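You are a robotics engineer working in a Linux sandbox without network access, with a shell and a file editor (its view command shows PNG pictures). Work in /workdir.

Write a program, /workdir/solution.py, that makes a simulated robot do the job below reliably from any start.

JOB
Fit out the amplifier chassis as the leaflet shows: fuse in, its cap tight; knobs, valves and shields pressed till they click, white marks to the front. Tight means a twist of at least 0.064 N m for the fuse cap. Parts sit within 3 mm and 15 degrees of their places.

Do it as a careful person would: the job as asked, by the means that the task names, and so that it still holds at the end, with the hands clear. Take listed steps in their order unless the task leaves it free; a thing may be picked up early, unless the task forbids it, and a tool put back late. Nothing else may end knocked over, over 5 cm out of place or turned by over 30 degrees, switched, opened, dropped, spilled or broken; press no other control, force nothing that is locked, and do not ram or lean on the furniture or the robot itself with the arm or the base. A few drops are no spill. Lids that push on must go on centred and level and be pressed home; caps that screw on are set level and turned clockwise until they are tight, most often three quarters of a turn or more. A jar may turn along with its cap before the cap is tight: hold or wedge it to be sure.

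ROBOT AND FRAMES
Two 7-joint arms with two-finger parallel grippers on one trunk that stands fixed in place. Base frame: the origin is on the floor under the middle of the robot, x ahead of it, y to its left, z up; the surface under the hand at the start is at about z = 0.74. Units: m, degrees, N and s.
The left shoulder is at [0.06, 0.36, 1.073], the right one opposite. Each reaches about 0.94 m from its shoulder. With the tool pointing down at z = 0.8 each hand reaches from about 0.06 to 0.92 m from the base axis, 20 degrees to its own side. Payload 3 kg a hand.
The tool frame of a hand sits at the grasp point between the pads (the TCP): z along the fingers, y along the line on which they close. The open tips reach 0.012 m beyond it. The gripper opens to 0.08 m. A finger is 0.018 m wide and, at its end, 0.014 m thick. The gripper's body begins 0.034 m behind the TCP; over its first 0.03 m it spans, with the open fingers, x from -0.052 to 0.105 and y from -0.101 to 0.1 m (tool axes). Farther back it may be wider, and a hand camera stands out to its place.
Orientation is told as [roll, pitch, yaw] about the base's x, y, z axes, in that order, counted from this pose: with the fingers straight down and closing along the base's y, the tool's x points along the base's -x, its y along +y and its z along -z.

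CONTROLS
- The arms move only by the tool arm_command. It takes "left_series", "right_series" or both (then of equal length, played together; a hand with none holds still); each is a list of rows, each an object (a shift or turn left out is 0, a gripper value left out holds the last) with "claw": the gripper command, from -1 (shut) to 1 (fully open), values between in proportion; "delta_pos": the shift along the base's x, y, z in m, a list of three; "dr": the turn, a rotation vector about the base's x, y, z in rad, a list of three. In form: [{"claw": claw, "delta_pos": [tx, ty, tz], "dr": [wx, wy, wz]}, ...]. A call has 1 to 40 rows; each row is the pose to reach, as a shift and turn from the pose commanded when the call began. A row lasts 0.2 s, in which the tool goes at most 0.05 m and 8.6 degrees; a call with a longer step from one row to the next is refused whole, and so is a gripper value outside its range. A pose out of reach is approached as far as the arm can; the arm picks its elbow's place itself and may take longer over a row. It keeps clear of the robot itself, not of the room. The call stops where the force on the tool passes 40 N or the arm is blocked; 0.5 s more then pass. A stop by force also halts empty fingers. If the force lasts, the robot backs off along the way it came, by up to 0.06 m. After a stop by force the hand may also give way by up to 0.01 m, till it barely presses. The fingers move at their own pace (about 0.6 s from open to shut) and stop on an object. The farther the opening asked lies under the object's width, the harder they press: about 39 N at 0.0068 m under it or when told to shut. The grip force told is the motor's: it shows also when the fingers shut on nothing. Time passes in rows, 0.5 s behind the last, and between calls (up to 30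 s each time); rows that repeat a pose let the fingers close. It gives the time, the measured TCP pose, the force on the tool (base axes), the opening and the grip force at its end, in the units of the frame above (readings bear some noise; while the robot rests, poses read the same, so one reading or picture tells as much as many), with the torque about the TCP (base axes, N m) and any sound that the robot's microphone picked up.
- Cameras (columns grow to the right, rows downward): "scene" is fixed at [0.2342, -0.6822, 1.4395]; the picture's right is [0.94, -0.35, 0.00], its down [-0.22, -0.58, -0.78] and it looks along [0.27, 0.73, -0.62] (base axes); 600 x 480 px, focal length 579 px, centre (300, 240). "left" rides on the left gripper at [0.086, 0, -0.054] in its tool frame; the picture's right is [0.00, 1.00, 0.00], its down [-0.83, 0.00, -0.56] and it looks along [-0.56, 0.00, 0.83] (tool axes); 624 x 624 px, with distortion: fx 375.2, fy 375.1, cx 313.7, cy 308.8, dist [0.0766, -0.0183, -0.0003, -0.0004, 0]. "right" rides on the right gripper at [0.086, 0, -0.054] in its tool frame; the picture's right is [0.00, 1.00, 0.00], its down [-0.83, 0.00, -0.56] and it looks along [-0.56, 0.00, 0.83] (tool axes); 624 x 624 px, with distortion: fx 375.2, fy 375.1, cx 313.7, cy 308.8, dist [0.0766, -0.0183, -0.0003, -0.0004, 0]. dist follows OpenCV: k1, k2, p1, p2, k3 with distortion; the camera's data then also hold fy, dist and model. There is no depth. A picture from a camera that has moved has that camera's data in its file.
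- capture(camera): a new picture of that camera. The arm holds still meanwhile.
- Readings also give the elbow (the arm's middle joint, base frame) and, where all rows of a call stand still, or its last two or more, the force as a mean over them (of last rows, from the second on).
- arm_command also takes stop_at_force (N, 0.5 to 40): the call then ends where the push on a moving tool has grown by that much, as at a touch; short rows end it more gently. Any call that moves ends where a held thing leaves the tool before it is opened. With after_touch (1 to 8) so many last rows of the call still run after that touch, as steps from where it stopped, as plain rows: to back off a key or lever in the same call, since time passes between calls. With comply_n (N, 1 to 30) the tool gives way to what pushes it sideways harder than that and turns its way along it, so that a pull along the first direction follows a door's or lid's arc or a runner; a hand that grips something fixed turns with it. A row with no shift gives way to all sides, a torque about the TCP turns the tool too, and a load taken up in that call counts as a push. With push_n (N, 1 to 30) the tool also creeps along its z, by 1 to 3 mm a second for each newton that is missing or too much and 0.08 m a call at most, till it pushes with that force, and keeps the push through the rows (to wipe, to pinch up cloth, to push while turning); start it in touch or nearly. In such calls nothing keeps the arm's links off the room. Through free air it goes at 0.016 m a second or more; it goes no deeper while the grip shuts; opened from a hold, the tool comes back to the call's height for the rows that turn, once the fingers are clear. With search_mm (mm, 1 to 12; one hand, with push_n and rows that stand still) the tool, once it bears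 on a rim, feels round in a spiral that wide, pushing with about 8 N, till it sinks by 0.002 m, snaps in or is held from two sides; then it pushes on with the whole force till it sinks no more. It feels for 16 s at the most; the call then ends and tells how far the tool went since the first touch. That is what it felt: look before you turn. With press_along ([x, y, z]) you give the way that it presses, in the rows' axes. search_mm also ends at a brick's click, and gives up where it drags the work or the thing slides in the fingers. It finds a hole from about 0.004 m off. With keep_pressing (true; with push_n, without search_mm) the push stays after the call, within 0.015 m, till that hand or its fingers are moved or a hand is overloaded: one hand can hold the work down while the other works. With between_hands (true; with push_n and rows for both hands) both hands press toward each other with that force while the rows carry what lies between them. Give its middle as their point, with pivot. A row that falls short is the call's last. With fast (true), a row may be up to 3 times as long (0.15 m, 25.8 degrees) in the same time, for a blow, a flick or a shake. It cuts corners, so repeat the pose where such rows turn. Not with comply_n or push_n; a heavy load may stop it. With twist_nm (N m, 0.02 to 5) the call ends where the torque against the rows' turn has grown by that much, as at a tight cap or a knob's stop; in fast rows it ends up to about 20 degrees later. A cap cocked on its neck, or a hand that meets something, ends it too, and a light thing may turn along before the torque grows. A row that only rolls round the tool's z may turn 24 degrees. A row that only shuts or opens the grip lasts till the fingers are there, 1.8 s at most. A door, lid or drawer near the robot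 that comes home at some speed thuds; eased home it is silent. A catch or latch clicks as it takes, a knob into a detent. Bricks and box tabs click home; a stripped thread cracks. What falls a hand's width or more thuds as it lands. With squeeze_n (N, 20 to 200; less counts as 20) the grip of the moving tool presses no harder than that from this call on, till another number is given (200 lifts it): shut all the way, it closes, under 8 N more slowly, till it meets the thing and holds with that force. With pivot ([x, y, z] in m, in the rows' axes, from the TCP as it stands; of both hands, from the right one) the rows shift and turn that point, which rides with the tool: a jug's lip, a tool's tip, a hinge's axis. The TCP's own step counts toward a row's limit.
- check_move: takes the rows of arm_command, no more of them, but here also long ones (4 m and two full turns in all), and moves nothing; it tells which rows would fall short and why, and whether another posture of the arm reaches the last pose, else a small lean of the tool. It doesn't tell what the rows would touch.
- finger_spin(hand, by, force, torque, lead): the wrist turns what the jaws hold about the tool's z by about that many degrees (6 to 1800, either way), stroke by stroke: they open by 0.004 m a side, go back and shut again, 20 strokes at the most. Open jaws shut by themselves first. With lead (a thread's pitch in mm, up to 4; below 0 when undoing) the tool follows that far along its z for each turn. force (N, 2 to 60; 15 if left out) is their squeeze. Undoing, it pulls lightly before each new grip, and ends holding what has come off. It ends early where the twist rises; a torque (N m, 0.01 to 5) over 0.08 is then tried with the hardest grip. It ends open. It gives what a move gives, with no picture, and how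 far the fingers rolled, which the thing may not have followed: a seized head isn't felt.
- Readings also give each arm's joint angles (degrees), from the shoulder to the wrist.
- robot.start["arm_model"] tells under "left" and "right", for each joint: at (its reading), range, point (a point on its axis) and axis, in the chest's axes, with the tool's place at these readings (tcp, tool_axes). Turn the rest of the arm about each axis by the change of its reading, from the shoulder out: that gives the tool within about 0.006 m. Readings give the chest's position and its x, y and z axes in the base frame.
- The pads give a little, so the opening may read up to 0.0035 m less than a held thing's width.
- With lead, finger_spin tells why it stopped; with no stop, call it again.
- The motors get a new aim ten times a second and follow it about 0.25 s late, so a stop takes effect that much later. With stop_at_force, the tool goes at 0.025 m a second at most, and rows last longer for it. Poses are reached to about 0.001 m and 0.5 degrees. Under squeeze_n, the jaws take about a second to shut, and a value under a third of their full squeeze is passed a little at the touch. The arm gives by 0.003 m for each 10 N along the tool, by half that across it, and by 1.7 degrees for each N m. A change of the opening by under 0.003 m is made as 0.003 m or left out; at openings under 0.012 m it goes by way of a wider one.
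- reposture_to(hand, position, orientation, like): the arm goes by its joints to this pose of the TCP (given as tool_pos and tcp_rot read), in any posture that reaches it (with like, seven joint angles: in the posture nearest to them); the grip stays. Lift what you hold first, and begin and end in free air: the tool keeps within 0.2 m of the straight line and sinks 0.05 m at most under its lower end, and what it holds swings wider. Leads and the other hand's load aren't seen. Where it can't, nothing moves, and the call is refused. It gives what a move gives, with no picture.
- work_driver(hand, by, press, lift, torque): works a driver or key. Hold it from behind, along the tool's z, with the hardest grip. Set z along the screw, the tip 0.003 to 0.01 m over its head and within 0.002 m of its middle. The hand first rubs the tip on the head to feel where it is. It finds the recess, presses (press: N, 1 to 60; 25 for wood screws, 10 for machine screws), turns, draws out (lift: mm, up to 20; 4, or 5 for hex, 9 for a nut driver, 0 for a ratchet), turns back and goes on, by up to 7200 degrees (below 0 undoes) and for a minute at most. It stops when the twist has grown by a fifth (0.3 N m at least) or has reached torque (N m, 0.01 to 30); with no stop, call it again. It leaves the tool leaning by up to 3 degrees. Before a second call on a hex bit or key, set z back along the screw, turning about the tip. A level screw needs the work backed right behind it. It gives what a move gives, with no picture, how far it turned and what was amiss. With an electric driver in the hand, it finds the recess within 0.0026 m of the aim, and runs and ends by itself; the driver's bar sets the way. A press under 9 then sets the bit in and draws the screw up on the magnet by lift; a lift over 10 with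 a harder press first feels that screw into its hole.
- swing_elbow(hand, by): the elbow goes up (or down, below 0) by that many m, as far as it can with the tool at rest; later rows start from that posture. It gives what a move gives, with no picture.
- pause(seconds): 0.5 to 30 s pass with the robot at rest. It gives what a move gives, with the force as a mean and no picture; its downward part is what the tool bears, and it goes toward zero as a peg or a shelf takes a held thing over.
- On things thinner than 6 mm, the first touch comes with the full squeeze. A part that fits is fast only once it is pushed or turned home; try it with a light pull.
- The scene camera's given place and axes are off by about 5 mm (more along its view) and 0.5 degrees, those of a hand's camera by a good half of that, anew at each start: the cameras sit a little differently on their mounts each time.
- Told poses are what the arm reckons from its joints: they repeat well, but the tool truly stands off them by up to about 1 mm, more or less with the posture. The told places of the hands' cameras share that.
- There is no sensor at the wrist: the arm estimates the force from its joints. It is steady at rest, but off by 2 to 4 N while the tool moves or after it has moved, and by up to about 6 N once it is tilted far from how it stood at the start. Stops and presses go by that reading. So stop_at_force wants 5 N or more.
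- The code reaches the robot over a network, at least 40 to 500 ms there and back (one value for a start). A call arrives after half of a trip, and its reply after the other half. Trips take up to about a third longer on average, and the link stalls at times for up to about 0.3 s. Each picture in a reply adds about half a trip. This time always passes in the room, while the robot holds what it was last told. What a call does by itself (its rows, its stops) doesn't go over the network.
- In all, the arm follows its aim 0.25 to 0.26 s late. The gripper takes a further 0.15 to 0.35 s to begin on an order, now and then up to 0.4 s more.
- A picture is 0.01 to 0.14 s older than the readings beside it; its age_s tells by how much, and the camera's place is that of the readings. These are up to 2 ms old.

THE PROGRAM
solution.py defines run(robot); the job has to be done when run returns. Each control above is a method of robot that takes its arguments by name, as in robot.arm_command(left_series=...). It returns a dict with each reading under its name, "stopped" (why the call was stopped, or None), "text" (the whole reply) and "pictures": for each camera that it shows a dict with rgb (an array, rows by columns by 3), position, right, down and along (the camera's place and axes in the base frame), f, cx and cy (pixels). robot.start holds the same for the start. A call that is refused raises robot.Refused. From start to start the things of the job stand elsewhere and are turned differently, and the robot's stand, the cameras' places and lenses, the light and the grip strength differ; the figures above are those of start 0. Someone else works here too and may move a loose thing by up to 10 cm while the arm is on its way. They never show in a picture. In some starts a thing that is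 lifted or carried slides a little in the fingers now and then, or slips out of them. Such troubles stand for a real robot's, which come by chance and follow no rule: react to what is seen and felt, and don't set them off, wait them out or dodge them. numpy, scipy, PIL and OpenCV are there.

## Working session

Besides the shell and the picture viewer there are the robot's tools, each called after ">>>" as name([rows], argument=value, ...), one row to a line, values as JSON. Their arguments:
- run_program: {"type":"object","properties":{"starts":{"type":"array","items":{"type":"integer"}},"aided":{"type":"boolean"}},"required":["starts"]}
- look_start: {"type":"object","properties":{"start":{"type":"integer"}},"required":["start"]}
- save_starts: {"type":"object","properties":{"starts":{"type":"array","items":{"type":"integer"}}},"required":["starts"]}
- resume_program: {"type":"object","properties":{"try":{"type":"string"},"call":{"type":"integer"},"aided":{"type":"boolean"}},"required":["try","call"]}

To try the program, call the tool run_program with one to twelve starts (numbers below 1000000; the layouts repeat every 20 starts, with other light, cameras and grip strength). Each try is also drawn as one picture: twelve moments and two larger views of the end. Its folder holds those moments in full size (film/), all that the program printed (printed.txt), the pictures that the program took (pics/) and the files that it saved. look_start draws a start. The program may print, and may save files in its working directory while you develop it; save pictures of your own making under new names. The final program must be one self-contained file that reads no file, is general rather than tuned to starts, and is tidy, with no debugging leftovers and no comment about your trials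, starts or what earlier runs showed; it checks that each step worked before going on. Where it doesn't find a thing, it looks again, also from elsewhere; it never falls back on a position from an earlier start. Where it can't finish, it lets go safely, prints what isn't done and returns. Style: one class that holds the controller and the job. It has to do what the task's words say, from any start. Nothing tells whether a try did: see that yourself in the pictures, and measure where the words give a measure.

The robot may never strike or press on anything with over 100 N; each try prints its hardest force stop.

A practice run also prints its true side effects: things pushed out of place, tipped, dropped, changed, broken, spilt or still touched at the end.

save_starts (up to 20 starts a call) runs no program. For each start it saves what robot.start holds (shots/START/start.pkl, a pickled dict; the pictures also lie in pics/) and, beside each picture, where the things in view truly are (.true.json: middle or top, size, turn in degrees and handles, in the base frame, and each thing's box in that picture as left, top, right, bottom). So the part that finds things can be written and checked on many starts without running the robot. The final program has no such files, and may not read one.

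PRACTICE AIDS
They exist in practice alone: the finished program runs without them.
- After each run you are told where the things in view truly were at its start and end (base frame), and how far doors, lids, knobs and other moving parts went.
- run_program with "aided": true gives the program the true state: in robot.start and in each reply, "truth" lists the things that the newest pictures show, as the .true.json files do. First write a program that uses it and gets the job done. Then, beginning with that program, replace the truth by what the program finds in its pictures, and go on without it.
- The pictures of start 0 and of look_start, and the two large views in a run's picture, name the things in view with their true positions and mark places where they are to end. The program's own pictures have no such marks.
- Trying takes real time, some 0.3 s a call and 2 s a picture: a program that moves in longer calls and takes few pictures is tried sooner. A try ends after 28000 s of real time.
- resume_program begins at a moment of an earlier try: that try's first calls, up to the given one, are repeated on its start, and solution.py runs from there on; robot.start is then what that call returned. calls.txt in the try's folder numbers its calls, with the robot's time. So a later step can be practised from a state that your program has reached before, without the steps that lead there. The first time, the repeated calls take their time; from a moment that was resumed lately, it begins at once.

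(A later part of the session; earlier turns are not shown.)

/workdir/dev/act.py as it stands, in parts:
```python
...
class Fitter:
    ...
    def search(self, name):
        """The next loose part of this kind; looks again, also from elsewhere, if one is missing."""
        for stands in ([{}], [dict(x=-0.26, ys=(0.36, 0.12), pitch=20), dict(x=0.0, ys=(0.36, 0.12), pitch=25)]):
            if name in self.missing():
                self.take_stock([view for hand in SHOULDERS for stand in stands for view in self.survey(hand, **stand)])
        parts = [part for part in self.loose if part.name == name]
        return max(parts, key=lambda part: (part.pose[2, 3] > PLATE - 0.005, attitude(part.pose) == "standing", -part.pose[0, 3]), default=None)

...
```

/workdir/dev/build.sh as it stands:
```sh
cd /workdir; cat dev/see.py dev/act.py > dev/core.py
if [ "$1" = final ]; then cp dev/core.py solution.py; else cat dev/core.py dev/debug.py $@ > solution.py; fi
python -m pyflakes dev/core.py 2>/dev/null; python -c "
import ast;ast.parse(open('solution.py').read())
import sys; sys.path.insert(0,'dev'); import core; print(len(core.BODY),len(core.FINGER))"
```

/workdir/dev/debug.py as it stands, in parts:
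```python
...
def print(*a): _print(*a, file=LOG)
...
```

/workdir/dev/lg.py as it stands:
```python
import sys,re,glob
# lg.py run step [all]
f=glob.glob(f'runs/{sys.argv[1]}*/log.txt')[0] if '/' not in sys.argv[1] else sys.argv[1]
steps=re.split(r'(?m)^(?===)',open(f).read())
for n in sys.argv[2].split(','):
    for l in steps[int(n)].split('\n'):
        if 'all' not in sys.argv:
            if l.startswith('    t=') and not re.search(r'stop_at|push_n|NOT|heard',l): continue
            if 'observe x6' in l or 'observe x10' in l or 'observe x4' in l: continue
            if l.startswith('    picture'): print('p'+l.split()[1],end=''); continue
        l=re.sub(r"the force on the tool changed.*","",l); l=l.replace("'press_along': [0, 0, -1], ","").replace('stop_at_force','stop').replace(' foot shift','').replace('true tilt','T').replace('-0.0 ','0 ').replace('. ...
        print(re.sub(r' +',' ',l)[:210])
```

```bash
cd /workdir && python - <<'E'
import glob,re,numpy as np,collections
rows=collections.defaultdict(list)
for f in sorted(glob.glob('runs/03*/log.txt')+glob.glob('runs/02[89]*/log.txt')):
    name=None; L=open(f).read().split('\n')
    for i,l in enumerate(L):
        if l.startswith('=='): name=l[3:l.index('(')].strip()
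        if "search_mm" in l:
            e=[float(x) for x in re.search(r'err \[([^|]*)\|',l).group(1).split()]; F=eval(re.search(r'F (\[.*?\])',l).group(1))
            t=float(re.search(r't=([\d.]+)',l).group(1))-float(re.search(r't=([\d.]+)',L[i-1]).group(1))
            rows[name].append((np.hypot(*e[:2]),np.hypot(*F[:2]),t,e[2],f[5:17],L[i+1].strip(), 'NOT' in ' '.join(L[i+2:i+4])))
for n,r in rows.items():
    a=np.array([x[:3] for x in r]); print(n,len(r),'lat',np.percentile(a[:,0],[50,90,100]).round(1),'F',np.percentile(a[:,1],[50,90,100]).round(1),'t',np.percentile(a[:,2],[50,90,100]).round(1))
    for x in r:
        if x[1]>6 or x[2]>9 or 'False' in x[5] or x[6]: print('    ',np.round(x[:4],1),*x[4:])
E
grep -h "t=399.6" runs/035_start250/log.txt | cut -c150-600
```

```text
red knob 15 lat [0.8 1.4 1.6] F [1.1 2.4 2.8] t [3.1 4.  5.2]
small valve 8 lat [2.1 4.9 5.1] F [ 3.4 10.4 11.1] t [16.9 17.1 17.1]
     [ 1.1  1.5 17.  -5.3] 028_start182 entered True foot 803.5 True
     [ 1.2  3.  16.9 -4.5] 028_start187 entered True foot 804.4 True
     [ 1.   1.2 17.1 -6.3] 031_start222 entered True foot 804.9 True
     [ 4.8  9.6 16.8 -5.9] 031_start223 entered True foot 803.2 True
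     [ 1.6  2.  16.9 -5.5] 032_start225 entered True foot 803.0 True
     [ 4.8 10.1 17.1 -5.7] 034_start246 entered True foot 803.5 True
     [ 5.1 11.1 16.8 -4.6] 035_start250 entered True foot 803.8 True
shield 100 lat [2.1 5.5 6.4] F [ 2.2  6.8 13. ] t [ 4.7 16.9 17.1]
     [ 4.5  2.5 16.8 -1.1] 032_start232 t=957.3 l n2 [586.8 68.6 935.6 | 0.4 0.2 0.1] err [-0.8 0.3 -4.5 | -0.2 0.4 -0.1] F [1.0, -0.7, 2.7] Tz -0.22 w 0.0285    NOT False
     [ 6.   0.4 16.9 -0.1] 032_start232 t=981.9 l n2 [587.9 71.8 935.9 | 0.0 0.2 0.0] err [-0.5 0.6 -4.0 | 0.1 0.1 0.0] F [0.6, -0.2, 0.6] Tz -0.22 w 0.0285    NOT False
     [ 5.2  3.  16.9  0.2] 032_start232 t=1006.4 l n2 [587.2 68.6 935.9 | 0.4 0.4 0.1] err [-1.1 -1.5 -4.6 | -0.4 0.2 0.0] F [1.0, -0.2, 0.1] Tz -0.16 w 0.0278    NOT False
     [ 4.7  1.6 16.9 -1.4] 032_start232 t=1056.3 l n2 [589.2 72.2 936.6 | -0.4 -0.5 0.0] err [-0.8 0.6 -4.4 | 0.2 0.4 0.1] F [1.4, -0.4, 1.0] Tz -0.06 w 0.0278    NOT False
     [ 5.5  5.5 16.9 -0.9] 032_start232 t=1082.0 l n2 [590.3 72.2 935.8 | -0.3 -2.1 -0.4] err [1.5 2.2 -4.0 | 0.4 -0.4 0.1] F [1.3, 0.6, 0.2] Tz 0.03 w 0.0278    NOT False
     [ 4.1  2.5 17.1  0.1] 032_start232 t=1108.0 l n2 [587.5 68.7 936.1 | 0.3 -5.4 -0.5] err [0.1 -0.6 -4.2 | -0.4 -0.3 0.1] F [0.8, -0.5, -0.7] Tz -0.05 w 0.0278    NOT False
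     [ 4.5  3.2 16.8 -0.5] 032_start232 t=1158.2 r n2 [588.4 67.4 935.9 | 0.6 0.4 0.0] err [0.1 -2.2 -4.8 | -0.6 0.1 -0.6] F [1.6, 0.1, 0.7] Tz -0.1 w 0.0278    NOT False
     [ 6.4 13.  16.9  0.7] 032_start232 t=1182.7 r n2 [584.4 63.5 936.1 | 1.6 -1.5 -0.1] err [0.1 -6.8 -6.4 | -1.6 0.4 -0.2] F [1.1, -0.6, 1.8] Tz -0.07 w 0.0278    NOT False
     [ 5.   0.2 17.1 -0.3] 032_start232 t=1207.2 r n2 [589.4 71.5 936.0 | 0.5 -0.8 0.0] err [0.5 -1.1 -3.9 | -0.2 -0.1 -0.1] F [0.7, -0.8, -1.6] Tz -0.04 w 0.0278    NOT False
     [ 5.6  2.3 16.8 -1. ] 032_start232 t=1259.6 l n2 [589.9 71.5 935.9 | 0.1 0.2 -0.1] err [-0.5 -0.1 -4.5 | 0.0 -0.2 0.0] F [1.3, -1.2, -0.4] Tz -0.15 w 0.0278    NOT False
     [ 5.1  5.7 16.8  0.1] 032_start232 t=1284.9 l n2 [589.9 68.9 936.0 | 0.6 -1.7 -0.2] err [-0.1 -1.1 -4.0 | -0.6 -0.5 0.1] F [0.8, -0.5, 1.0] Tz -0.29 w 0.0278    NOT False
     [ 3.5  5.9 17.1 -0.1] 032_start232 t=1309.6 l n2 [586.6 72.9 936.0 | 0.0 -3.8 -0.3] err [0.8 3.4 -4.9 | 0.6 -0.3 0.2] F [0.8, 0.2, 0.3] Tz -0.07 w 0.0278    NOT False
     [ 4.3  8.6 16.9 -1.6] 032_start232 t=1353.8 l n2 [586.3 65.3 935.9 | 0.8 -0.3 0.2] err [-2.6 -3.6 -3.2 | -0.8 0.4 -0.1] F [0.2, -1.3, 0.8] Tz -0.07 w 0.0278    NOT False
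     [ 4.3 11.1 16.9  0. ] 032_start232 t=1379.5 l n2 [587.4 65.5 935.7 | 1.0 -2.1 -0.3] err [-3.7 -4.6 -4.3 | -1.1 0.5 -0.1] F [0.3, -2.0, 1.3] Tz 0.04 w 0.0278    NOT False
     [ 6.4  3.6 17.1 -0.7] 032_start232 t=1405.1 l n2 [592.0 69.8 935.4 | 0.7 -4.5 -0.1] err [-0.1 0.3 -4.1 | -0.2 -0.3 0.0] F [0.5, -0.5, 0.6] Tz -0.07 w 0.0278    NOT False
     [ 4.5  3.  16.9 -1.6] 032_start232 t=1450.1 l n2 [587.5 67.0 935.5 | 0.4 -0.3 0.0] err [-1.3 -2.2 -4.3 | -0.4 0.4 -0.1] F [-0.5, -0.1, 0.2] Tz -0.1 w 0.0278    NOT False
     [ 4.7  7.6 16.9  0.2] 032_start232 t=1476.1 l n2 [587.4 66.3 935.8 | 0.9 -3.1 -0.4] err [-0.5 -2.0 -4.0 | -0.7 -0.2 0.0] F [-0.5, 0.5, 0.5] Tz 0.08 w 0.0278    NOT False
     [ 6.2  4.8 16.9 -0.4] 032_start232 t=1500.5 l n2 [590.5 70.7 935.6 | -0.1 -3.7 -0.4] err [0.6 0.3 -3.4 | 0.0 -0.3 0.0] F [0.1, -1.1, 0.5] Tz -0.05 w 0.0278    NOT False
     [ 4.1  7.4 16.9 -0.9] 032_start232 t=1545.1 l n2 [584.3 73.3 935.7 | -0.6 -0.7 -0.6] err [1.2 4.4 -5.5 | 0.7 -0.1 0.2] F [-0.4, -0.9, 1.0] Tz -0.15 w 0.0278    NOT False
     [ 6.   2.7 16.9 -0.4] 032_start232 t=1569.3 l n2 [589.4 71.0 935.3 | 0.1 0.0 -0.5] err [0.1 1.0 -4.6 | 0.0 -0.2 0.0] F [0.4, 0.7, 1.0] Tz 0.05 w 0.0278    NOT False
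     [ 5.9  5.1 16.9 -0.3] 032_start232 t=1593.6 l n2 [589.9 71.5 935.5 | -0.2 -1.6 -0.1] err [2.1 2.3 -3.1 | 0.2 -0.5 0.2] F [1.1, -1.7, 1.3] Tz -0.14 w 0.0278    NOT False
     [ 4.5  6.7 16.9 -0.7] 032_start232 t=1638.7 l n2 [588.4 66.1 935.6 | 0.7 -0.1 0.3] err [-1.7 -2.8 -4.3 | -0.8 0.2 0.0] F [0.0, -0.4, 1.5] Tz -0.07 w 0.0278    NOT False
     [ 2.6  1.4 16.9 -0.3] 032_start232 t=1664.6 l n2 [584.4 73.0 935.7 | -0.2 -3.8 -0.9] err [-1.1 1.1 -4.4 | 0.2 0.1 0.0] F [-0.5, 0.3, 0.6] Tz -0.08 w 0.0278    NOT False
     [ 4.6 11.5 16.8 -0.2] 032_start232 t=1689.0 l n2 [584.7 73.8 935.8 | -0.5 -3.8 0.1] err [1.0 5.3 -4.9 | 1.0 -0.2 0.2] F [1.8, 0.6, 1.2] Tz 0.12 w 0.0278    NOT False
     [ 5.5  2.5 16.8 -1.1] 032_start232 t=1742.2 r n2 [588.5 67.9 935.4 | 0.5 -0.3 -0.2] err [0.7 -2.5 -3.2 | -0.4 -0.1 -0.1] F [-0.1, -0.5, -2.4] Tz -0.01 w 0.0278    NOT False
     [ 5.5  3.7 16.8  0.6] 032_start232 t=1767.7 r n2 [587.0 74.3 936.5 | 0.2 -1.9 -0.3] err [1.3 -1.0 -3.3 | 0.0 -0.5 0.0] F [-0.1, -1.0, -1.2] Tz 0.02 w 0.0278    NOT False
     [ 5.2  3.8 16.8 -0.1] 032_start232 t=1792.1 r n2 [588.8 69.5 935.5 | -0.2 -1.9 0.3] err [1.0 -1.4 -2.8 | -0.1 -0.4 0.0] F [-0.9, -0.3, -1.0] Tz -0.05 w 0.0278    NOT False
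     [ 5.1  0.5 16.9 -1.1] 032_start232 t=1842.4 l n2 [588.4 73.0 936.6 | -0.3 -0.9 0.2] err [0.1 1.4 -4.2 | 0.2 0.0 0.1] F [1.6, 0.9, 1.7] Tz -0.06 w 0.0278    NOT False
     [ 4.9 10.  17.1 -1.3] 032_start232 t=1868.0 l n2 [586.8 74.3 935.6 | -1.1 -2.4 -0.4] err [2.2 5.7 -4.4 | 1.0 -0.3 0.3] F [-2.1, -2.0, 0.5] Tz 0.18 w 0.0278    NOT False
     [ 4.6  8.7 17.1 -0.3] 032_start232 t=1892.6 l n2 [586.6 73.4 935.5 | -0.7 -2.4 -0.4] err [2.0 4.4 -4.8 | 0.8 -0.4 0.2] F [2.0, -1.3, 0.7] Tz 0.04 w 0.0278    NOT False
     [ 5.2  3.4 17.1 -1.6] 032_start232 t=1935.7 l n2 [589.7 68.0 936.0 | 0.6 -0.2 -0.2] err [0.1 -0.5 -4.4 | -0.3 0.3 0.0] F [1.6, 1.4, 1.8] Tz 0.07 w 0.0278    NOT False
     [ 4.7  7.  16.8 -0.4] 032_start232 t=1961.3 l n2 [583.7 73.9 936.1 | -0.8 -3.2 -0.3] err [0.5 4.4 -4.5 | 0.8 -0.1 0.2] F [1.3, -1.5, -0.4] Tz -0.07 w 0.0278    NOT False
     [ 5.7  4.7 17.1  0.1] 032_start232 t=1985.6 l n2 [589.9 67.6 936.2 | 0.4 -3.0 -0.2] err [0.0 -0.5 -3.4 | -0.4 -0.3 0.1] F [1.4, -0.2, 1.4] Tz -0.23 w 0.0278    NOT False
     [ 4.6  2.4 17.1 -1.5] 032_start232 t=2030.1 l n2 [586.8 73.4 936.6 | -0.4 0.2 -0.6] err [-0.5 1.6 -4.2 | 0.5 0.2 0.0] F [0.9, -0.4, 1.9] Tz -0.11 w 0.0278    NOT False
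     [ 5.   3.6 16.9 -1.8] 032_start232 t=2054.4 l n2 [587.8 73.5 935.4 | -0.5 0.3 -0.4] err [-0.1 1.1 -4.7 | 0.3 0.0 0.0] F [2.1, -2.1, 0.1] Tz -0.09 w 0.0278    NOT False
     [ 5.   9.  16.9  0. ] 032_start232 t=2078.8 l n2 [583.2 65.4 935.6 | 0.7 -0.5 0.2] err [-2.9 -3.5 -4.4 | -0.7 0.6 -0.1] F [1.3, -0.7, 1.1] Tz -0.1 w 0.0278    NOT False
black knob 34 lat [0.8 1.5 2.4] F [1.3 2.4 5.2] t [ 3.2  5.  17.5]
     [ 0.8  5.2 17.5 -9.4] 032_start238 entered True foot 805.1 False
fuse 4 lat [1.1 2.5 3.1] F [1.1 1.8 2. ] t [ 4.7  9.2 10.6]
     [  0.7   0.3  10.6 -15.7] 029_start201 entered True foot 803.4 False
fuse cap 11 lat [3.1 5.3 5.9] F [2.6 6.7 7. ] t [ 8.6 16.9 16.9]
     [ 4.7  7.  16.8 -1.1] 030_start206 entered False foot 820.4 True
     [ 5.1  6.7 16.9  0. ] 032_start232 t=487.7 r n2 [589.5 -7.3 873.6 | -0.4 14.7 110.2] err [0.2 -4.1 -5.0 | 0.4 0.4 -0.1] F [0.5, 0.3, 0.3] Tz -0.01 w 0.0189    NOT False
     [ 5.3  6.5 16.9 -0.1] 032_start232 t=513.6 r n2 [589.1 -7.2 873.6 | -0.2 14.5 110.0] err [-0.4 -4.5 -5.3 | 0.4 0.4 0.0] F [0.8, 0.2, -0.6] Tz 0.03 w 0.0189    NOT False
     [ 5.9  5.8 16.9  0. ] 032_start232 t=539.8 r n2 [590.2 -6.5 873.6 | -0.5 14.9 109.9] err [-0.8 -4.0 -4.7 | 0.4 0.4 0.0] F [1.4, -0.1, -0.1] Tz -0.13 w 0.0189    NOT False
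power valve 5 lat [2.2 3.4 4.1] F [2.5 2.9 3.2] t [4.2 5.4 6. ]
1], 'push_n': 10, 'search_mm': 5} ['the left tool went since the first touch: [-0.005, 0.0019, -0.0047]'] NOT
```

```bash
cd /workdir && sh dev/build.sh
```

```text
1125 168
```

>>> run_program(starts=[254,257,258,259,260,261,262,263], aided=true)

```text
start 254: the program ran to its end; ended at 750 s after 386 calls; force stops 0; side effects: none; picture: runs/036_start254/film.png
truly, at the start (base frame, m): long fuse middle [0.465, -0.285, 0.765], turned -90.0 degrees; black pointer knob middle [0.45, 0.11, 0.757], turned -90.0 degrees; black pointer knob middle [0.45, -0.06, 0.757], turned -55.0 degrees; black pointer knob middle [0.464, 0.067, 0.757], turned -170.0 degrees; red pointer knob middle [0.46, -0.003, 0.757], turned 173.0 degrees; small valve middle [0.46, 0.245, 0.779], turned -90.0 degrees; valve shield middle [0.444, 0.304, 0.764], turned -125.0 degrees; small valve middle [0.52, 0.245, 0.779], turned -120.0 degrees; valve shield middle [0.52, 0.32, 0.779], turned -90.0 degrees; small valve middle [0.58, 0.245, 0.779], turned -75.0 degrees; valve shield middle [0.58, 0.32, 0.779], turned -90.0 degrees; power valve middle [0.605, -0.208, 0.8], turned -70.0 degrees; power valve middle [0.535, -0.208, 0.8], turned -90.0 degrees; rectifier valve middle [0.465, -0.208, 0.792], turned -125.0 degrees; fuse cap middle [0.429, -0.133, 0.761], turned -53.0 degrees; amplifier chassis middle [0.59, 0.02, 0.806], turned -90.0 degrees
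truly, at the end (base frame, m): black pointer knob middle [0.535, 0.13, 0.813], turned -90.0 degrees; black pointer knob middle [0.535, 0.075, 0.813], turned -90.0 degrees; black pointer knob middle [0.535, 0.02, 0.813], turned -91.0 degrees; red pointer knob middle [0.535, -0.035, 0.813], turned -91.0 degrees; small valve middle [0.584, 0.02, 0.83], turned -90.0 degrees; valve shield middle [0.584, 0.13, 0.832], turned -29.0 degrees; small valve middle [0.584, 0.075, 0.83], turned -91.0 degrees; valve shield middle [0.584, 0.02, 0.832], turned -90.0 degrees; small valve middle [0.584, 0.13, 0.83], turned -90.0 degrees; valve shield middle [0.584, 0.075, 0.832], turned -90.0 degrees; power valve middle [0.638, 0.023, 0.853], turned -88.0 degrees; power valve middle [0.638, 0.078, 0.853], turned -90.0 degrees; rectifier valve middle [0.638, -0.032, 0.845], turned -90.0 degrees; fuse cap middle [0.584, -0.055, 0.825], turned -53.0 degrees; amplifier chassis middle [0.59, 0.02, 0.806], turned -90.0 degrees; brown parts board middle [0.55, 0.02, 0.752], turned -90.0 degrees
t=644 shield (-0.006, 0.11) ok after 3 plans; inspect min 0.67 
bl bl bls re fu fu .17 .35 .23 sm sm sm sh shs U U sh re po po | fitted 15 sim 749s real 955s

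start 257: the program ran to its end; ended at 664 s after 391 calls; force stops 0; side effects: none; picture: runs/036_start257/film.png
truly, at the start (base frame, m): long fuse middle [0.515, -0.235, 0.765], turned -90.0 degrees; black pointer knob middle [0.481, 0.163, 0.757], turned -92.0 degrees; black pointer knob middle [0.5, -0.01, 0.757], turned -55.0 degrees; black pointer knob middle [0.493, 0.114, 0.757], turned -164.0 degrees; red pointer knob middle [0.5, 0.046, 0.757], turned -80.0 degrees; small valve middle [0.51, 0.295, 0.779], turned -90.0 degrees; valve shield middle [0.51, 0.37, 0.779], turned -90.0 degrees; small valve middle [0.57, 0.295, 0.779], turned -120.0 degrees; valve shield middle [0.567, 0.388, 0.764], turned 113.0 degrees; small valve middle [0.63, 0.295, 0.779], turned -75.0 degrees; valve shield middle [0.63, 0.37, 0.779], turned -90.0 degrees; power valve middle [0.655, -0.158, 0.8], turned -70.0 degrees; power valve middle [0.585, -0.158, 0.8], turned -90.0 degrees; rectifier valve middle [0.515, -0.158, 0.792], turned -125.0 degrees; fuse cap middle [0.649, -0.271, 0.761], turned -166.0 degrees; amplifier chassis middle [0.64, 0.07, 0.806], turned -90.0 degrees
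truly, at the end (base frame, m): black pointer knob middle [0.585, 0.18, 0.813], turned -91.0 degrees; black pointer knob middle [0.585, 0.07, 0.813], turned -90.0 degrees; black pointer knob middle [0.585, 0.125, 0.813], turned -91.0 degrees; red pointer knob middle [0.585, 0.015, 0.813], turned -89.0 degrees; small valve middle [0.634, 0.07, 0.83], turned -90.0 degrees; valve shield middle [0.634, 0.07, 0.832], turned -90.0 degrees; small valve middle [0.634, 0.125, 0.83], turned -91.0 degrees; valve shield middle [0.634, 0.18, 0.832], turned 14.0 degrees; small valve middle [0.634, 0.18, 0.83], turned -91.0 degrees; valve shield middle [0.634, 0.125, 0.832], turned -91.0 degrees; power valve middle [0.688, 0.073, 0.853], turned -87.0 degrees; power valve middle [0.688, 0.128, 0.853], turned -91.0 degrees; rectifier valve middle [0.688, 0.018, 0.845], turned -89.0 degrees; fuse cap middle [0.634, -0.005, 0.825], turned -166.0 degrees; amplifier chassis middle [0.64, 0.07, 0.806], turned -90.0 degrees; brown parts board middle [0.6, 0.07, 0.752], turned -90.0 degrees
t=157 slid red knob [0.1 0.  2.2] lean -0 spin -0; t=547 shield (-0.006, 0.11) ok after 3 plans; inspect min 0.60 
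bl bl bl re fu fu .01 .17 .12 .21 sm sm sm sh shs sh re po U po | fitted 15 sim 663s real 906s

start 258: the program ran to its end; ended at 627 s after 374 calls; force stops 0; side effects: none; picture: runs/036_start258/film.png
truly, at the start (base frame, m): long fuse middle [0.465, -0.285, 0.765], turned -90.0 degrees; black pointer knob middle [0.468, 0.104, 0.757], turned 159.0 degrees; black pointer knob middle [0.469, -0.065, 0.757], turned -44.0 degrees; black pointer knob middle [0.468, 0.054, 0.757], turned 166.0 degrees; red pointer knob middle [0.45, -0.004, 0.757], turned -80.0 degrees; small valve middle [0.46, 0.245, 0.779], turned -90.0 degrees; valve shield middle [0.46, 0.32, 0.779], turned -90.0 degrees; small valve middle [0.52, 0.245, 0.779], turned -120.0 degrees; valve shield middle [0.52, 0.32, 0.779], turned -90.0 degrees; small valve middle [0.58, 0.245, 0.779], turned -75.0 degrees; valve shield middle [0.58, 0.32, 0.779], turned -90.0 degrees; power valve middle [0.605, -0.208, 0.8], turned -70.0 degrees; power valve middle [0.535, -0.208, 0.8], turned -90.0 degrees; rectifier valve middle [0.465, -0.208, 0.792], turned -125.0 degrees; fuse cap middle [0.622, -0.299, 0.761], turned 92.0 degrees; amplifier chassis middle [0.59, 0.02, 0.806], turned -90.0 degrees
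truly, at the end (base frame, m): black pointer knob middle [0.536, 0.075, 0.813], turned -93.0 degrees; black pointer knob middle [0.536, 0.02, 0.813], turned -90.0 degrees; black pointer knob middle [0.535, 0.13, 0.813], turned -89.0 degrees; red pointer knob middle [0.536, -0.035, 0.813], turned -89.0 degrees; small valve middle [0.585, 0.02, 0.83], turned -90.0 degrees; valve shield middle [0.585, 0.02, 0.832], turned -90.0 degrees; small valve middle [0.585, 0.075, 0.83], turned -90.0 degrees; valve shield middle [0.585, 0.075, 0.832], turned -90.0 degrees; small valve middle [0.584, 0.13, 0.83], turned -90.0 degrees; valve shield middle [0.584, 0.13, 0.832], turned -79.0 degrees; power valve middle [0.639, 0.023, 0.853], turned -89.0 degrees; power valve middle [0.639, 0.078, 0.853], turned -89.0 degrees; rectifier valve middle [0.639, -0.032, 0.845], turned -94.0 degrees; fuse cap middle [0.585, -0.055, 0.825], turned 92.0 degrees; amplifier chassis middle [0.591, 0.02, 0.806], turned -90.0 degrees; brown parts board middle [0.55, 0.02, 0.752], turned -90.0 degrees
inspect min 0.61 
bls bls bl res fu fu .12 .31 .28 sm sm sm sh shs sh re po po | fitted 15 sim 627s real 808s

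start 259: the program ran to its end; ended at 695 s after 364 calls; force stops 0; side effects: none; picture: runs/036_start259/film.png
truly, at the start (base frame, m): long fuse middle [0.515, -0.185, 0.765], turned -90.0 degrees; black pointer knob middle [0.5, 0.21, 0.757], turned -90.0 degrees; black pointer knob middle [0.5, 0.04, 0.757], turned -55.0 degrees; black pointer knob middle [0.5, 0.153, 0.757], turned -120.0 degrees; red pointer knob middle [0.5, 0.096, 0.757], turned -80.0 degrees; small valve middle [0.51, 0.345, 0.779], turned -90.0 degrees; valve shield middle [0.51, 0.42, 0.779], turned -90.0 degrees; small valve middle [0.57, 0.345, 0.779], turned -120.0 degrees; valve shield middle [0.57, 0.42, 0.779], turned -90.0 degrees; small valve middle [0.63, 0.345, 0.779], turned -75.0 degrees; valve shield middle [0.63, 0.42, 0.779], turned -90.0 degrees; power valve middle [0.655, -0.108, 0.8], turned -70.0 degrees; power valve middle [0.585, -0.108, 0.8], turned -90.0 degrees; rectifier valve middle [0.515, -0.108, 0.792], turned -125.0 degrees; fuse cap middle [0.46, 0.09, 0.761], turned 47.0 degrees; amplifier chassis middle [0.64, 0.12, 0.806], turned -90.0 degrees
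truly, at the end (base frame, m): black pointer knob middle [0.585, 0.12, 0.813], turned -89.0 degrees; black pointer knob middle [0.585, 0.23, 0.813], turned -91.0 degrees; black pointer knob middle [0.585, 0.175, 0.813], turned -90.0 degrees; red pointer knob middle [0.585, 0.065, 0.813], turned -90.0 degrees; small valve middle [0.634, 0.12, 0.83], turned -90.0 degrees; valve shield middle [0.634, 0.12, 0.832], turned -89.0 degrees; small valve middle [0.634, 0.175, 0.83], turned -91.0 degrees; valve shield middle [0.634, 0.175, 0.832], turned -91.0 degrees; small valve middle [0.634, 0.23, 0.83], turned -90.0 degrees; valve shield middle [0.634, 0.23, 0.832], turned -90.0 degrees; power valve middle [0.688, 0.123, 0.853], turned -89.0 degrees; power valve middle [0.688, 0.178, 0.853], turned -90.0 degrees; rectifier valve middle [0.688, 0.068, 0.845], turned -95.0 degrees; fuse cap middle [0.634, 0.045, 0.825], turned 47.0 degrees; amplifier chassis middle [0.64, 0.12, 0.806], turned -90.0 degrees; brown parts board middle [0.6, 0.12, 0.752], turned -90.0 degrees
inspect min 0.53 
bl bl bl res fu fu .20 .27 .46 sm sms sm shs shs shs re po pos | fitted 15 sim 694s real 854s

start 260: the program ran to its end; ended at 684 s after 419 calls; force stops 0; side effects: none; picture: runs/036_start260/film.png
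truly, at the start (base frame, m): long fuse middle [0.465, -0.235, 0.765], turned -90.0 degrees; black pointer knob middle [0.45, 0.16, 0.757], turned -90.0 degrees; black pointer knob middle [0.45, -0.01, 0.757], turned -55.0 degrees; black pointer knob middle [0.45, 0.103, 0.757], turned -120.0 degrees; red pointer knob middle [0.45, 0.046, 0.757], turned -80.0 degrees; small valve middle [0.46, 0.295, 0.779], turned -90.0 degrees; valve shield middle [0.442, 0.386, 0.764], turned 11.0 degrees; small valve middle [0.52, 0.295, 0.779], turned -120.0 degrees; valve shield middle [0.52, 0.37, 0.779], turned -90.0 degrees; small valve middle [0.58, 0.295, 0.779], turned -75.0 degrees; valve shield middle [0.58, 0.37, 0.779], turned -90.0 degrees; power valve middle [0.605, -0.158, 0.8], turned -70.0 degrees; power valve middle [0.535, -0.158, 0.8], turned -90.0 degrees; rectifier valve middle [0.465, -0.158, 0.792], turned -125.0 degrees; fuse cap middle [0.528, -0.306, 0.75], turned 178.0 degrees; amplifier chassis middle [0.59, 0.07, 0.806], turned -90.0 degrees
truly, at the end (base frame, m): black pointer knob middle [0.535, 0.07, 0.813], turned -90.0 degrees; black pointer knob middle [0.535, 0.18, 0.813], turned -89.0 degrees; black pointer knob middle [0.535, 0.125, 0.813], turned -89.0 degrees; red pointer knob middle [0.535, 0.015, 0.813], turned -90.0 degrees; small valve middle [0.584, 0.07, 0.83], turned -85.0 degrees; valve shield middle [0.584, 0.18, 0.832], turned 134.0 degrees; small valve middle [0.584, 0.125, 0.83], turned -91.0 degrees; valve shield middle [0.584, 0.07, 0.832], turned -91.0 degrees; small valve middle [0.584, 0.18, 0.83], turned -90.0 degrees; valve shield middle [0.584, 0.125, 0.832], turned -90.0 degrees; power valve middle [0.638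, 0.073, 0.853], turned -91.0 degrees; power valve middle [0.638, 0.128, 0.853], turned -91.0 degrees; rectifier valve middle [0.638, 0.018, 0.845], turned -91.0 degrees; fuse cap middle [0.584, -0.005, 0.825], turned -107.0 degrees; amplifier chassis middle [0.59, 0.07, 0.806], turned -90.0 degrees; brown parts board middle [0.55, 0.07, 0.752], turned -90.0 degrees
t=350 fuse cap (-0.006, -0.075) ok after 2 plans; t=585 shield (-0.006, 0.11) ok after 3 plans; inspect min 0.63 
bls bl bls re fu U fu .32 .14 .06 .14 sms sm sm sh shs U sh re po po | fitted 15 sim 684s real 893s

start 261: the program ran to its end; ended at 852 s after 484 calls; force stops 0; side effects: none; picture: runs/036_start261/film.png
truly, at the start (base frame, m): long fuse middle [0.365, -0.235, 0.765], turned -90.0 degrees; black pointer knob middle [0.35, 0.16, 0.757], turned -90.0 degrees; black pointer knob middle [0.362, 0.001, 0.757], turned 33.0 degrees; black pointer knob middle [0.35, 0.103, 0.757], turned -120.0 degrees; red pointer knob middle [0.35, 0.046, 0.757], turned -80.0 degrees; small valve middle [0.36, 0.295, 0.779], turned -90.0 degrees; valve shield middle [0.36, 0.37, 0.779], turned -90.0 degrees; small valve middle [0.42, 0.295, 0.779], turned -120.0 degrees; valve shield middle [0.422, 0.387, 0.764], turned 37.0 degrees; small valve middle [0.48, 0.295, 0.779], turned -75.0 degrees; valve shield middle [0.48, 0.37, 0.779], turned -90.0 degrees; power valve middle [0.505, -0.158, 0.8], turned -70.0 degrees; power valve middle [0.435, -0.158, 0.8], turned -90.0 degrees; rectifier valve middle [0.365, -0.158, 0.792], turned -125.0 degrees; fuse cap middle [0.318, -0.215, 0.761], turned 157.0 degrees; amplifier chassis middle [0.49, 0.07, 0.806], turned -90.0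 degrees
truly, at the end (base frame, m): black pointer knob middle [0.435, 0.125, 0.813], turned -90.0 degrees; black pointer knob middle [0.435, 0.07, 0.813], turned -90.0 degrees; black pointer knob middle [0.435, 0.18, 0.813], turned -90.0 degrees; red pointer knob middle [0.435, 0.015, 0.813], turned -90.0 degrees; small valve middle [0.484, 0.07, 0.83], turned -91.0 degrees; valve shield middle [0.484, 0.07, 0.832], turned -90.0 degrees; small valve middle [0.484, 0.125, 0.83], turned -89.0 degrees; valve shield middle [0.484, 0.18, 0.832], turned 163.0 degrees; small valve middle [0.484, 0.18, 0.83], turned -93.0 degrees; valve shield middle [0.484, 0.125, 0.832], turned -90.0 degrees; power valve middle [0.538, 0.073, 0.853], turned -88.0 degrees; power valve middle [0.538, 0.128, 0.853], turned -90.0 degrees; rectifier valve middle [0.538, 0.018, 0.845], turned -90.0 degrees; fuse cap middle [0.484, -0.005, 0.825], turned 156.0 degrees; amplifier chassis middle [0.49, 0.07, 0.806], turned -90.0 degrees; brown parts board middle [0.45, 0.07, 0.752], turned -90.0 degrees
t=609 shield (-0.006, 0.11) ok after 3 plans; t=629 not seated rectifier; t=672 slid power valve [0.4 0.  0. ] lean 0 spin 7; t=777 rectifier (0.048, -0.052) ok after 7 plans; t=828 slid power valve [ 0.2 -0.  -0.6] lean 0 spin 6; inspect min 0.58 
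bl bl bl re fu U fus .20 .20 .10 .24 sm U sm sm shs sh U sh re! U U re po po | fitted 15 sim 851s real 1090s

start 262: the program ran to its end; ended at 709 s after 438 calls; force stops 0; side effects: none; picture: runs/036_start262/film.png
truly, at the start (base frame, m): long fuse middle [0.565, -0.385, 0.765], turned -90.0 degrees; black pointer knob middle [0.548, -0.002, 0.757], turned 138.0 degrees; black pointer knob middle [0.55, -0.16, 0.757], turned -55.0 degrees; black pointer knob middle [0.55, -0.047, 0.757], turned -120.0 degrees; red pointer knob middle [0.55, -0.104, 0.757], turned -80.0 degrees; small valve middle [0.56, 0.145, 0.779], turned -90.0 degrees; valve shield middle [0.559, 0.202, 0.764], turned 69.0 degrees; small valve middle [0.62, 0.145, 0.779], turned -120.0 degrees; valve shield middle [0.62, 0.22, 0.779], turned -90.0 degrees; small valve middle [0.68, 0.145, 0.779], turned -75.0 degrees; valve shield middle [0.68, 0.22, 0.779], turned -90.0 degrees; power valve middle [0.705, -0.308, 0.8], turned -70.0 degrees; power valve middle [0.635, -0.308, 0.8], turned -90.0 degrees; rectifier valve middle [0.565, -0.308, 0.792], turned -125.0 degrees; fuse cap middle [0.565, -0.208, 0.761], turned 123.0 degrees; amplifier chassis middle [0.69, -0.08, 0.806], turned -90.0 degrees
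truly, at the end (base frame, m): black pointer knob middle [0.636, 0.03, 0.813], turned -90.0 degrees; black pointer knob middle [0.636, -0.025, 0.813], turned -90.0 degrees; black pointer knob middle [0.635, -0.08, 0.813], turned -89.0 degrees; red pointer knob middle [0.635, -0.135, 0.813], turned -90.0 degrees; small valve middle [0.684, -0.08, 0.83], turned -91.0 degrees; valve shield middle [0.685, 0.03, 0.832], turned -150.0 degrees; small valve middle [0.685, -0.025, 0.83], turned -90.0 degrees; valve shield middle [0.684, -0.08, 0.832], turned -91.0 degrees; small valve middle [0.685, 0.03, 0.83], turned -91.0 degrees; valve shield middle [0.685, -0.025, 0.832], turned -90.0 degrees; power valve middle [0.738, -0.077, 0.853], turned -88.0 degrees; power valve middle [0.739, -0.022, 0.853], turned -90.0 degrees; rectifier valve middle [0.738, -0.132, 0.845], turned -89.0 degrees; fuse cap middle [0.684, -0.155, 0.825], turned 125.0 degrees; amplifier chassis middle [0.69, -0.08, 0.806], turned -90.0 degrees; brown parts board middle [0.65, -0.08, 0.752], turned -90.0 degrees
t=129 black knob (-0.055, 0.11) ok after 2 plans; t=241 slid fuse cap [ 2.3 -0.  -1.8] lean -7 spin 0; t=411 not seated small valve; t=420 slid small valve [-5.7 -0.   4.2] lean 7 spin -0; t=438 small valve (-0.006, 0.0) ok after 2 plans; t=452 slid small valve [-0.2  0.   2.5] lean 0 spin 1; t=623 shield (-0.006, 0.11) ok after 2 plans; inspect min 0.63 
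bl U bl bls re fu fu! fus .28 .37 .32 sms sm sm sm sh shs U sh re po po | fitted 15 sim 709s real 1008s

start 263: the program ran to its end; ended at 659 s after 378 calls; force stops 0; side effects: none; picture: runs/036_start263/film.png
truly, at the start (base frame, m): black pointer knob middle [0.45, 0.21, 0.757], turned -90.0 degrees; black pointer knob middle [0.45, 0.04, 0.757], turned -55.0 degrees; black pointer knob middle [0.44, 0.136, 0.757], turned -156.0 degrees; red pointer knob middle [0.45, 0.096, 0.757], turned -80.0 degrees; small valve middle [0.46, 0.345, 0.779], turned -90.0 degrees; valve shield middle [0.46, 0.42, 0.779], turned -90.0 degrees; small valve middle [0.52, 0.345, 0.779], turned -120.0 degrees; valve shield middle [0.52, 0.42, 0.779], turned -90.0 degrees; small valve middle [0.58, 0.345, 0.779], turned -75.0 degrees; valve shield middle [0.58, 0.42, 0.779], turned -90.0 degrees; power valve middle [0.605, -0.108, 0.8], turned -70.0 degrees; power valve middle [0.535, -0.108, 0.8], turned -90.0 degrees; rectifier valve middle [0.465, -0.108, 0.792], turned -125.0 degrees; fuse cap middle [0.485, -0.256, 0.75], turned 180.0 degrees; amplifier chassis middle [0.59, 0.12, 0.806], turned -90.0 degrees; brown parts board middle [0.55, 0.12, 0.752], turned -90.0 degrees
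truly, at the end (base frame, m): black pointer knob middle [0.535, 0.175, 0.813], turned -90.0 degrees; black pointer knob middle [0.535, 0.12, 0.813], turned -90.0 degrees; black pointer knob middle [0.535, 0.23, 0.813], turned -90.0 degrees; red pointer knob middle [0.535, 0.065, 0.813], turned -89.0 degrees; small valve middle [0.584, 0.12, 0.83], turned -89.0 degrees; valve shield middle [0.584, 0.12, 0.832], turned -89.0 degrees; small valve middle [0.584, 0.175, 0.83], turned -92.0 degrees; valve shield middle [0.584, 0.175, 0.832], turned -91.0 degrees; small valve middle [0.584, 0.23, 0.83], turned -92.0 degrees; valve shield middle [0.584, 0.23, 0.832], turned -90.0 degrees; power valve middle [0.638, 0.123, 0.853], turned -90.0 degrees; power valve middle [0.638, 0.178, 0.853], turned -89.0 degrees; rectifier valve middle [0.638, 0.068, 0.845], turned -92.0 degrees; fuse cap middle [0.584, 0.045, 0.825], turned -152.0 degrees; amplifier chassis middle [0.59, 0.12, 0.806], turned -90.0 degrees; brown parts board middle [0.55, 0.12, 0.752], turned -90.0 degrees
t=376 fuse cap (-0.006, -0.075) ok after 2 plans; t=640 slid power valve [0.5 0.  3.7] lean 0 spin -3; inspect min 0.65 
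bl bl bl re fu U fu .36 .12 .01 .21 sm sm sm shs sh shs re po po | fitted 15 sim 659s real 828s
```

```bash
cd /workdir && python dev/lg.py 036_start261 13 | grep -v "observe x[0-9][0-9]" | cut -c1-200 | head -48
```

```text
== rectifier (0.048, -0.052)
 plan 2.4s rectifier rel [-124. -227.2 792. ] tilt 0 mark 149 | err [ 0. 0.6 -0. ] T 0 mark 145 right cost 1.9 standing final True [365 -157.4 821.5 | 0 -5 20.0] -> [537.6 17.2 875 | 0 -5 50.9]
p75 observe x1 q 0.82 rectifier rel [-124.2 -227.1 792. ] tilt 0 mark 147 | err [-0.2 0.8 -0. ] T 0 mark 145
p76 observe x1 q 0.89 rectifier rel [-124.1 -227.3 792. ] tilt 0 mark 146 | err [-0.1 0.6 -0. ] T 0 mark 145
 observe x2 q 0.86 rectifier rel [-124.1 -227.2 792. ] tilt 0 mark 147 | err [-0.1 0.7 -0. ] T 0 mark 145
 t=620.4 r n5 [365.8 -157.5 821.2 | 0 -5 20.0] err [-0.6 0.4 -0.3 | -0.1 -0.1 0.3] F [-0.4, -0.8, 0.6] Tz -0.07 w 0.0403 {'stop': 10} 
p77 took lens -0.15 lean -5.1 rectifier rel [-123.9 -226.5 792.3] tilt 0.4 mark 148 | err [ 0.1 0.3 -0.7] T 0 mark 145
 t=624.2 r n11 [538 16.6 897.9 | 0 -5.1 51.8] err [-141.2 -142.6 50.6 | -0.3 -0.1 -26.0] F [0.8, -0.8, -1.1] Tz -0.1 w 0 ['stopped in row 5 (right hand): the held thing left the tool; the commanded po
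 entered False foot 878.6
p78 ticks 7 shift [-0.13 0.77] yaw -0.17 
 seated False q -0.31 dz 12.6 rectifier rel [ 48. -52. 858.1] tilt 0 mark 68 | err [117.5 241. 93.1] T 94 mark 163
p79p80p81p82p83p84 stock 2s: 3 loose
 plan 6.2s rectifier rel [ -67.9 -293.1 764.4] tilt 91.1 mark -18 | err [ 0.9 0.3 -0.6] T 94 mark 163 left cost 0 standing final False [435.4 -157.8 837.5 | 0 0 0.0] -> [329.7 70.6 836 | 0 0 0.0]
p85 observe x1 q 0.82 power valve rel [ -51.6 -229. 800. ] tilt 0 mark 176 | err [ 1.3 -1.7 0. ] T 0 mark 179
p86 observe x1 q 0.87 power valve rel [ -51.9 -227.9 800. ] tilt 0 mark 180 | err [ 1.1 -0.5 0. ] T 0 mark 179
 observe x2 q 0.84 power valve rel [ -52.2 -227.8 800. ] tilt 0 mark -180 | err [ 0.8 -0.5 0. ] T 0 mark 179
 t=667.3 l n5 [436.7 -156.6 837.8 | 0 0 0.0] err [-0.6 0.8 -1 | 0.3 0 -0.1] F [0.4, 0.1, 0.6] Tz -0.05 w 0.0428 {'stop': 10} 
p87 took lens -0.02 lean 0 power valve rel [ -51.3 -226.9 800. ] tilt 0.5 mark -179 | err [ 1.7 0.4 -1. ] T 1 mark 179
p88 track q 0.59 [0.37 0. 0. ] lean 0.0->0 spin 6.6 power valve rel [-159.6 -0.1 818.7] tilt 0.5 mark 174 | err [ 1.1 0.5 -0.3] T 0 mark 173
 t=676.6 l n8 [330.4 71.7 833.9 | 0 0 0.0] err [-0.3 0.7 1.1 | 0.4 -0.1 -0.1] F [1.2, 1.1, 0.5] Tz -0.12 w 0.0288 {'stop': 6} ["stopped in row 8 (left hand): 
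 plan 2.3s rectifier rel [ -67.9 -293.1 764.4] tilt 91.1 mark -18 | err [ 0.9 0.3 -0.6] T 94 mark 163 left cost 0.9 lying final False [429.2 -225.5 764.2 | 0 0 -18.2] -> [331.5 344.2 764.5 | 0 -1.1 80
p89 observe x1 q 0.68 rectifier rel [ -66.4 -295.4 764.3] tilt 90.1 mark -18 | err [ 2.4 -2. -0.7] T 94 mark 163
p90 observe x1 q 0.59 rectifier rel [ -64.5 -295.2 764.5] tilt 91 mark -18 | err [ 4.3 -1.9 -0.5] T 94 mark 163
 observe x2 q 0.63 rectifier rel [ -66.4 -296.1 764.4] tilt 90.3 mark -18 | err [ 2.3 -2.7 -0.6] T 94 mark 163
 t=688.2 l n5 [430.8 -228.1 765.1 | 0 0 -18.1] err [-0.6 -0.1 -0.2 | 0.1 0.2 -0.0] F [0.7, 0.5, -0.2] Tz 0.02 w 0.0398 {'stop': 10} 
p91 took lens 0.03 lean -93.2 rectifier rel [ -65.8 -296.8 764.9] tilt 93.5 mark -18 | err [ 4. -2.4 -0.1] T 94 mark 161
p92 track q 0.41 [-0.38 -0. 0.01] lean -93.2->-93.2 spin -1 rectifier rel [-160.7 265.6 784. ] tilt 92.1 mark 80 | err [ 0.7 4.3 -0. ] T 93 mark -100
 t=698.4 l n8 [331.5 344.2 762.5 | 0 -1.1 80.0] err [-0.5 -0.3 3 | 0 0 -0.3] F [1.4, 1.5, -0.2] Tz 0.12 w 0.0258 {'stop': 6} ["stopped in row 8 (left hand): 
 unwound True left [-70.8, -32.2, 100.8, 169.5, 82.8, 30.8, 29.6] [-22.7, -33.6, 0.3, 146.6, 0.1, 67.0, -22.5] [399.5 499.9 1100.2 | 0.1 0.1 0.0]
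 plan 4.8s rectifier rel [-160.4 265. 765.2] tilt 92.1 mark 80 | err [5. 2.6 1.2] T 93 mark -101 left cost 9.1 standing final False [335.3 364.6 767.4 | 0 45 79.7] -> [326.3 -64.4 819.9 | 0 -47.1 0.0]
p93 observe x1 q 0.89 rectifier rel [-165.6 262.4 764.3] tilt 90.1 mark 77 | err [-0.1 0.1 0.3] T 93 mark -101
p94 observe x1 q 0.97 rectifier rel [-166. 262.7 764.3] tilt 89.8 mark 77 | err [-0.5 0.3 0.3] T 93 mark -101
 observe x2 q 0.94 rectifier rel [-166. 262.7 764.3] tilt 89.3 mark 77 | err [-0.5 0.4 0.3] T 93 mark -101
 plan 1.3s rectifier rel [-166. 262.7 764.3] tilt 89.3 mark 77 | err [-0.5 0.4 0.3] T 93 mark -101 left cost 8.6 standing final False [331.3 362.1 767.4 | 0 45 76.7] -> [326.8 -64.4 820 | 0 -44.3 0.0]
p95 observe x1 q 0.94 rectifier rel [-165.6 262.4 764.3] tilt 90.2 mark 77 | err [-0.2 0.1 0.3] T 93 mark -101
p96 observe x1 q 0.97 rectifier rel [-165.9 262.5 764.4] tilt 89.6 mark 77 | err [-0.4 0.2 0.4] T 93 mark -101
 observe x2 q 0.95 rectifier rel [-165.8 262.5 764.2] tilt 89.8 mark 77 | err [-0.4 0.2 0.2] T 93 mark -101
 t=720.5 l n5 [331.7 363.3 768 | 0 45 76.7] err [0.6 -0.1 0.1 | 0.3 -0.1 0.1] F [4.8, 1.2, -0.5] Tz -0.27 w 0.0398 {'stop': 10} 
p97 took lens -0.03 lean -48.9 rectifier rel [-165.4 261.8 766.2] tilt 93.8 mark 77 | err [ 0.1 -0.6 2.2] T 93 mark -102
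p98 track q 0.61 [-0.21 -0. 0.2 ] lean -48.9->-48.9 spin 0.6 rectifier rel [-160.9 -135.9 809.2] tilt 4.5 mark 144 | err [-3.7 -0.3 0.2] T 2 mark 145
 t=731.7 l n8 [320.4 -63.6 818.9 | 0 -48.9 0.0] err [0.1 0.3 2.6 | -0.1 -0.1 0.1] F [0.7, 0.3, 1.0] Tz -0.17 w 0.0255 {'stop': 6} ["stopped in row 8 (left hand): 
 unwound True left [-33.0, -55.6, 111.6, 147.5, 12.2, 5.9, 79.2] [-22.8, -33.6, 0.3, 146.7, 0.4, 66.7, -22.8] [400.1 499.7 1099.9 | -0.2 -0.2 -0.1]
 plan 4.5s rectifier rel [-164.2 -134.9 790.5] tilt 0 mark 145 | err [-4.9 -0.2 0.5] T 0 mark 145 right cost 1.8 standing final True [325.1 -64.2 820 | 0 0 20.0] -> [537.5 18 875 | 0 0 55.3]
p99 observe x1 q 0.89 rectifier rel [-159.2 -133.6 790.5] tilt 0 mark 149 | err [0. 1. 0.5] T 0 mark 145
p100 observe x1 q 0.87 rectifier rel [-159.2 -133.8 790.5] tilt 0 mark 148 | err [0.1 0.9 0.5] T 0 mark 145
 observe x2 q 0.87 rectifier rel [-159.2 -133.7 790.5] tilt 0 mark 148 | err [0.1 0.9 0.5] T 0 mark 145
 plan 0.9s rectifier rel [-159.2 -133.7 790.5] tilt 0 mark 148 | err [0.1 0.9 0.5] T 0 mark 145 right cost 1.9 standing final True [330.1 -63.1 820 | 0 -5 20.0] -> [537.5 18 875 | 0 -5 52.0]
p101 observe x1 q 0.87 rectifier rel [-159.4 -133.8 790.5] tilt 0 mark 149 | err [-0.1 0.9 0.5] T 0 mark 145
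```

```bash
cd /workdir && python dev/lg.py 036_start262 6,7 | grep -v "observe x" | cut -c1-190 | head -42
```

```text
== fuse cap (-0.006, -0.075)
 plan 1.0s fuse cap rel [-124.8 -128. 760.8] tilt 0 mark -0 | err [-0.8 -0.2 -0.2] T 0 mark 33 right cost 3.7 standing final True [564.2 -208.2 770 | 0 -20 -20.0] -> [682.9 -155 837 | 0 -20 
 t=237.7 r n5 [564.2 -206.1 769.9 | 0 -20 -20.0] err [0.4 0.4 0.6 | 0.2 -0.3 -0.1] F [3.0, -0.4, 0.4] Tz 0 w 0.0343 {'stop': 10} 
p47 took lens 0.01 lean -20.3 fuse cap rel [-126.3 -125.6 761.1] tilt 0.5 mark -0 | err [-2.3 1.2 0.1] T 0 mark 33
p48 track q 1.47 [ 2.27 -0. -1.79] lean -20.3->-26.9 spin 0 fuse cap rel [ -7.5 -74.6 860.5] tilt 6.8 mark -0 | err [-4.5 1.4 1.5] T 0 mark 34
 ticks 3 shift [0.26 0.3 ] yaw 0.22 
p49 track q 1.39 [ 0.12 -0. -0.06] lean -26.9->-26.9 spin 0 fuse cap rel [ -6. -74.5 859.9] tilt 0.4 mark -0 | err [-4.6 1.9 0.9] T 7 mark 33
 ticks 2 shift [-0.48 0.06] yaw -0.01 
 t=245.3 r n17 [685.3 -155.2 836.5 | 0 -26.9 -20.0] err [1 0.8 18.3 | 0.1 -0.3 -0.2] F [1.7, -1.0, 1.3] Tz -0.05 w 0.0198 {'stop': 6} ["stopped in row 11 (right hand): 
 t=246.9 r n5 [686.3 -154.4 854.8 | 0.1 -27.2 -20.2] err [-0.6 0.2 -0.7 | 0.2 0 0.0] F [0.7, -1.5, 8.3] Tz 0.01 w 0.0198 {'push_n': 8} 
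 t=253 r n3 [685.7 -154.2 854.1 | 0.3 -27.2 -20.2] err [-1.4 4.1 -11.1 | -0.1 -0.1 0.1] F [2.5, -0.4, 1.5] Tz -0.04 w 0.0198 {'push_n': 10, 'search_mm': 5} ['the right tool went since the fi
 entered False foot 842.2
p50 track q 1.27 [ 0.29 0. -0.15] lean -26.9->-26.9 spin 0 fuse cap rel [ -5.8 -75.9 857.6] tilt 0.4 mark -0 | err [-4.3 1.5 0.6] T 7 mark 34
 ticks 2 shift [-0.11 -0.11] yaw -0.14 
 t=259.2 r n17 [684.8 -155 836.8 | 0 -26.9 -20.0] err [0.2 0.6 6.4 | 0.1 0 0.0] F [1.2, -0.9, -0.1] Tz -0.02 w 0.0198 {'stop': 6} ["stopped in row 16 (right hand): 
 t=260.8 r n5 [685 -154.4 843.2 | 0.1 -26.9 -20.0] err [0.2 0 -0.2 | 0.2 -0.1 -0.1] F [-0.3, 0.3, 7.0] Tz -0.04 w 0.0198 {'push_n': 8} 
 t=266.6 r n3 [685.2 -154.4 843 | 0.3 -27 -20.1] err [-2.9 1.1 -5.5 | 0.1 0.1 -0.2] F [1.8, -2.8, 0.7] Tz 0.05 w 0.0198 {'push_n': 10, 'search_mm': 5} ['the right tool went since the first t
 entered True foot 816.7
p51 ticks 3 shift [ 0.38 -0.12] yaw 0.25 
 seated True q 0.98 dz -0.3 fuse cap rel [ -6. -75. 827.5] tilt 0 mark -0 | err [-0.8 0.2 -0.5] T 0 mark 34
 twist 60: -0.01
 twist 60: -0.03
 twist 60: -0.05
 twist 60: -0.02
 twist 60: 0.00
 twist 60: 0.05
 twist 60: -0.04
 twist 60: -0.02
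 twist 60: -0.02
 twist 60: 0.00
 twist 60: -0.01
 twist 60: 0.26
 twist 60: 0.28
 twist 5: 0.37
 twist 45: 0.32
p52 ticks 4 shift [0.37 0.3 ] yaw 0.04 
 seated True q 1.12 dz 0.7 fuse cap rel [ -6. -75. 825.5] tilt 0 mark -0 | err [-0.7 0.5 0.5] T 0 mark 35

== small valve (-0.006, 0.0)
 plan 1.2s small valve rel [-127.7 223.3 778.7] tilt 0 mark 179 | err [ 1.3 -1.3 -0.3] T 0 mark -180 right cost 1 standing final True [561.3 143.7 797 | 0 -5 50.0] -> [683.2 -79.5 849 | 0 -5
 t=378.3 r n5 [558.8 145.2 796.6 | 0 -5 50.0] err [0.6 -0.6 -0.3 | 0.1 -0.1 -0.3] F [2.6, -1.1, -0.8] Tz -0.09 w 0.0346 {'stop': 10} 
p55 took lens -0.00 lean -5.1 small valve rel [-130.6 223.4 779. ] tilt 0.4 mark -178 | err [-2.5 -1.2 0. ] T 0 mark -180
```

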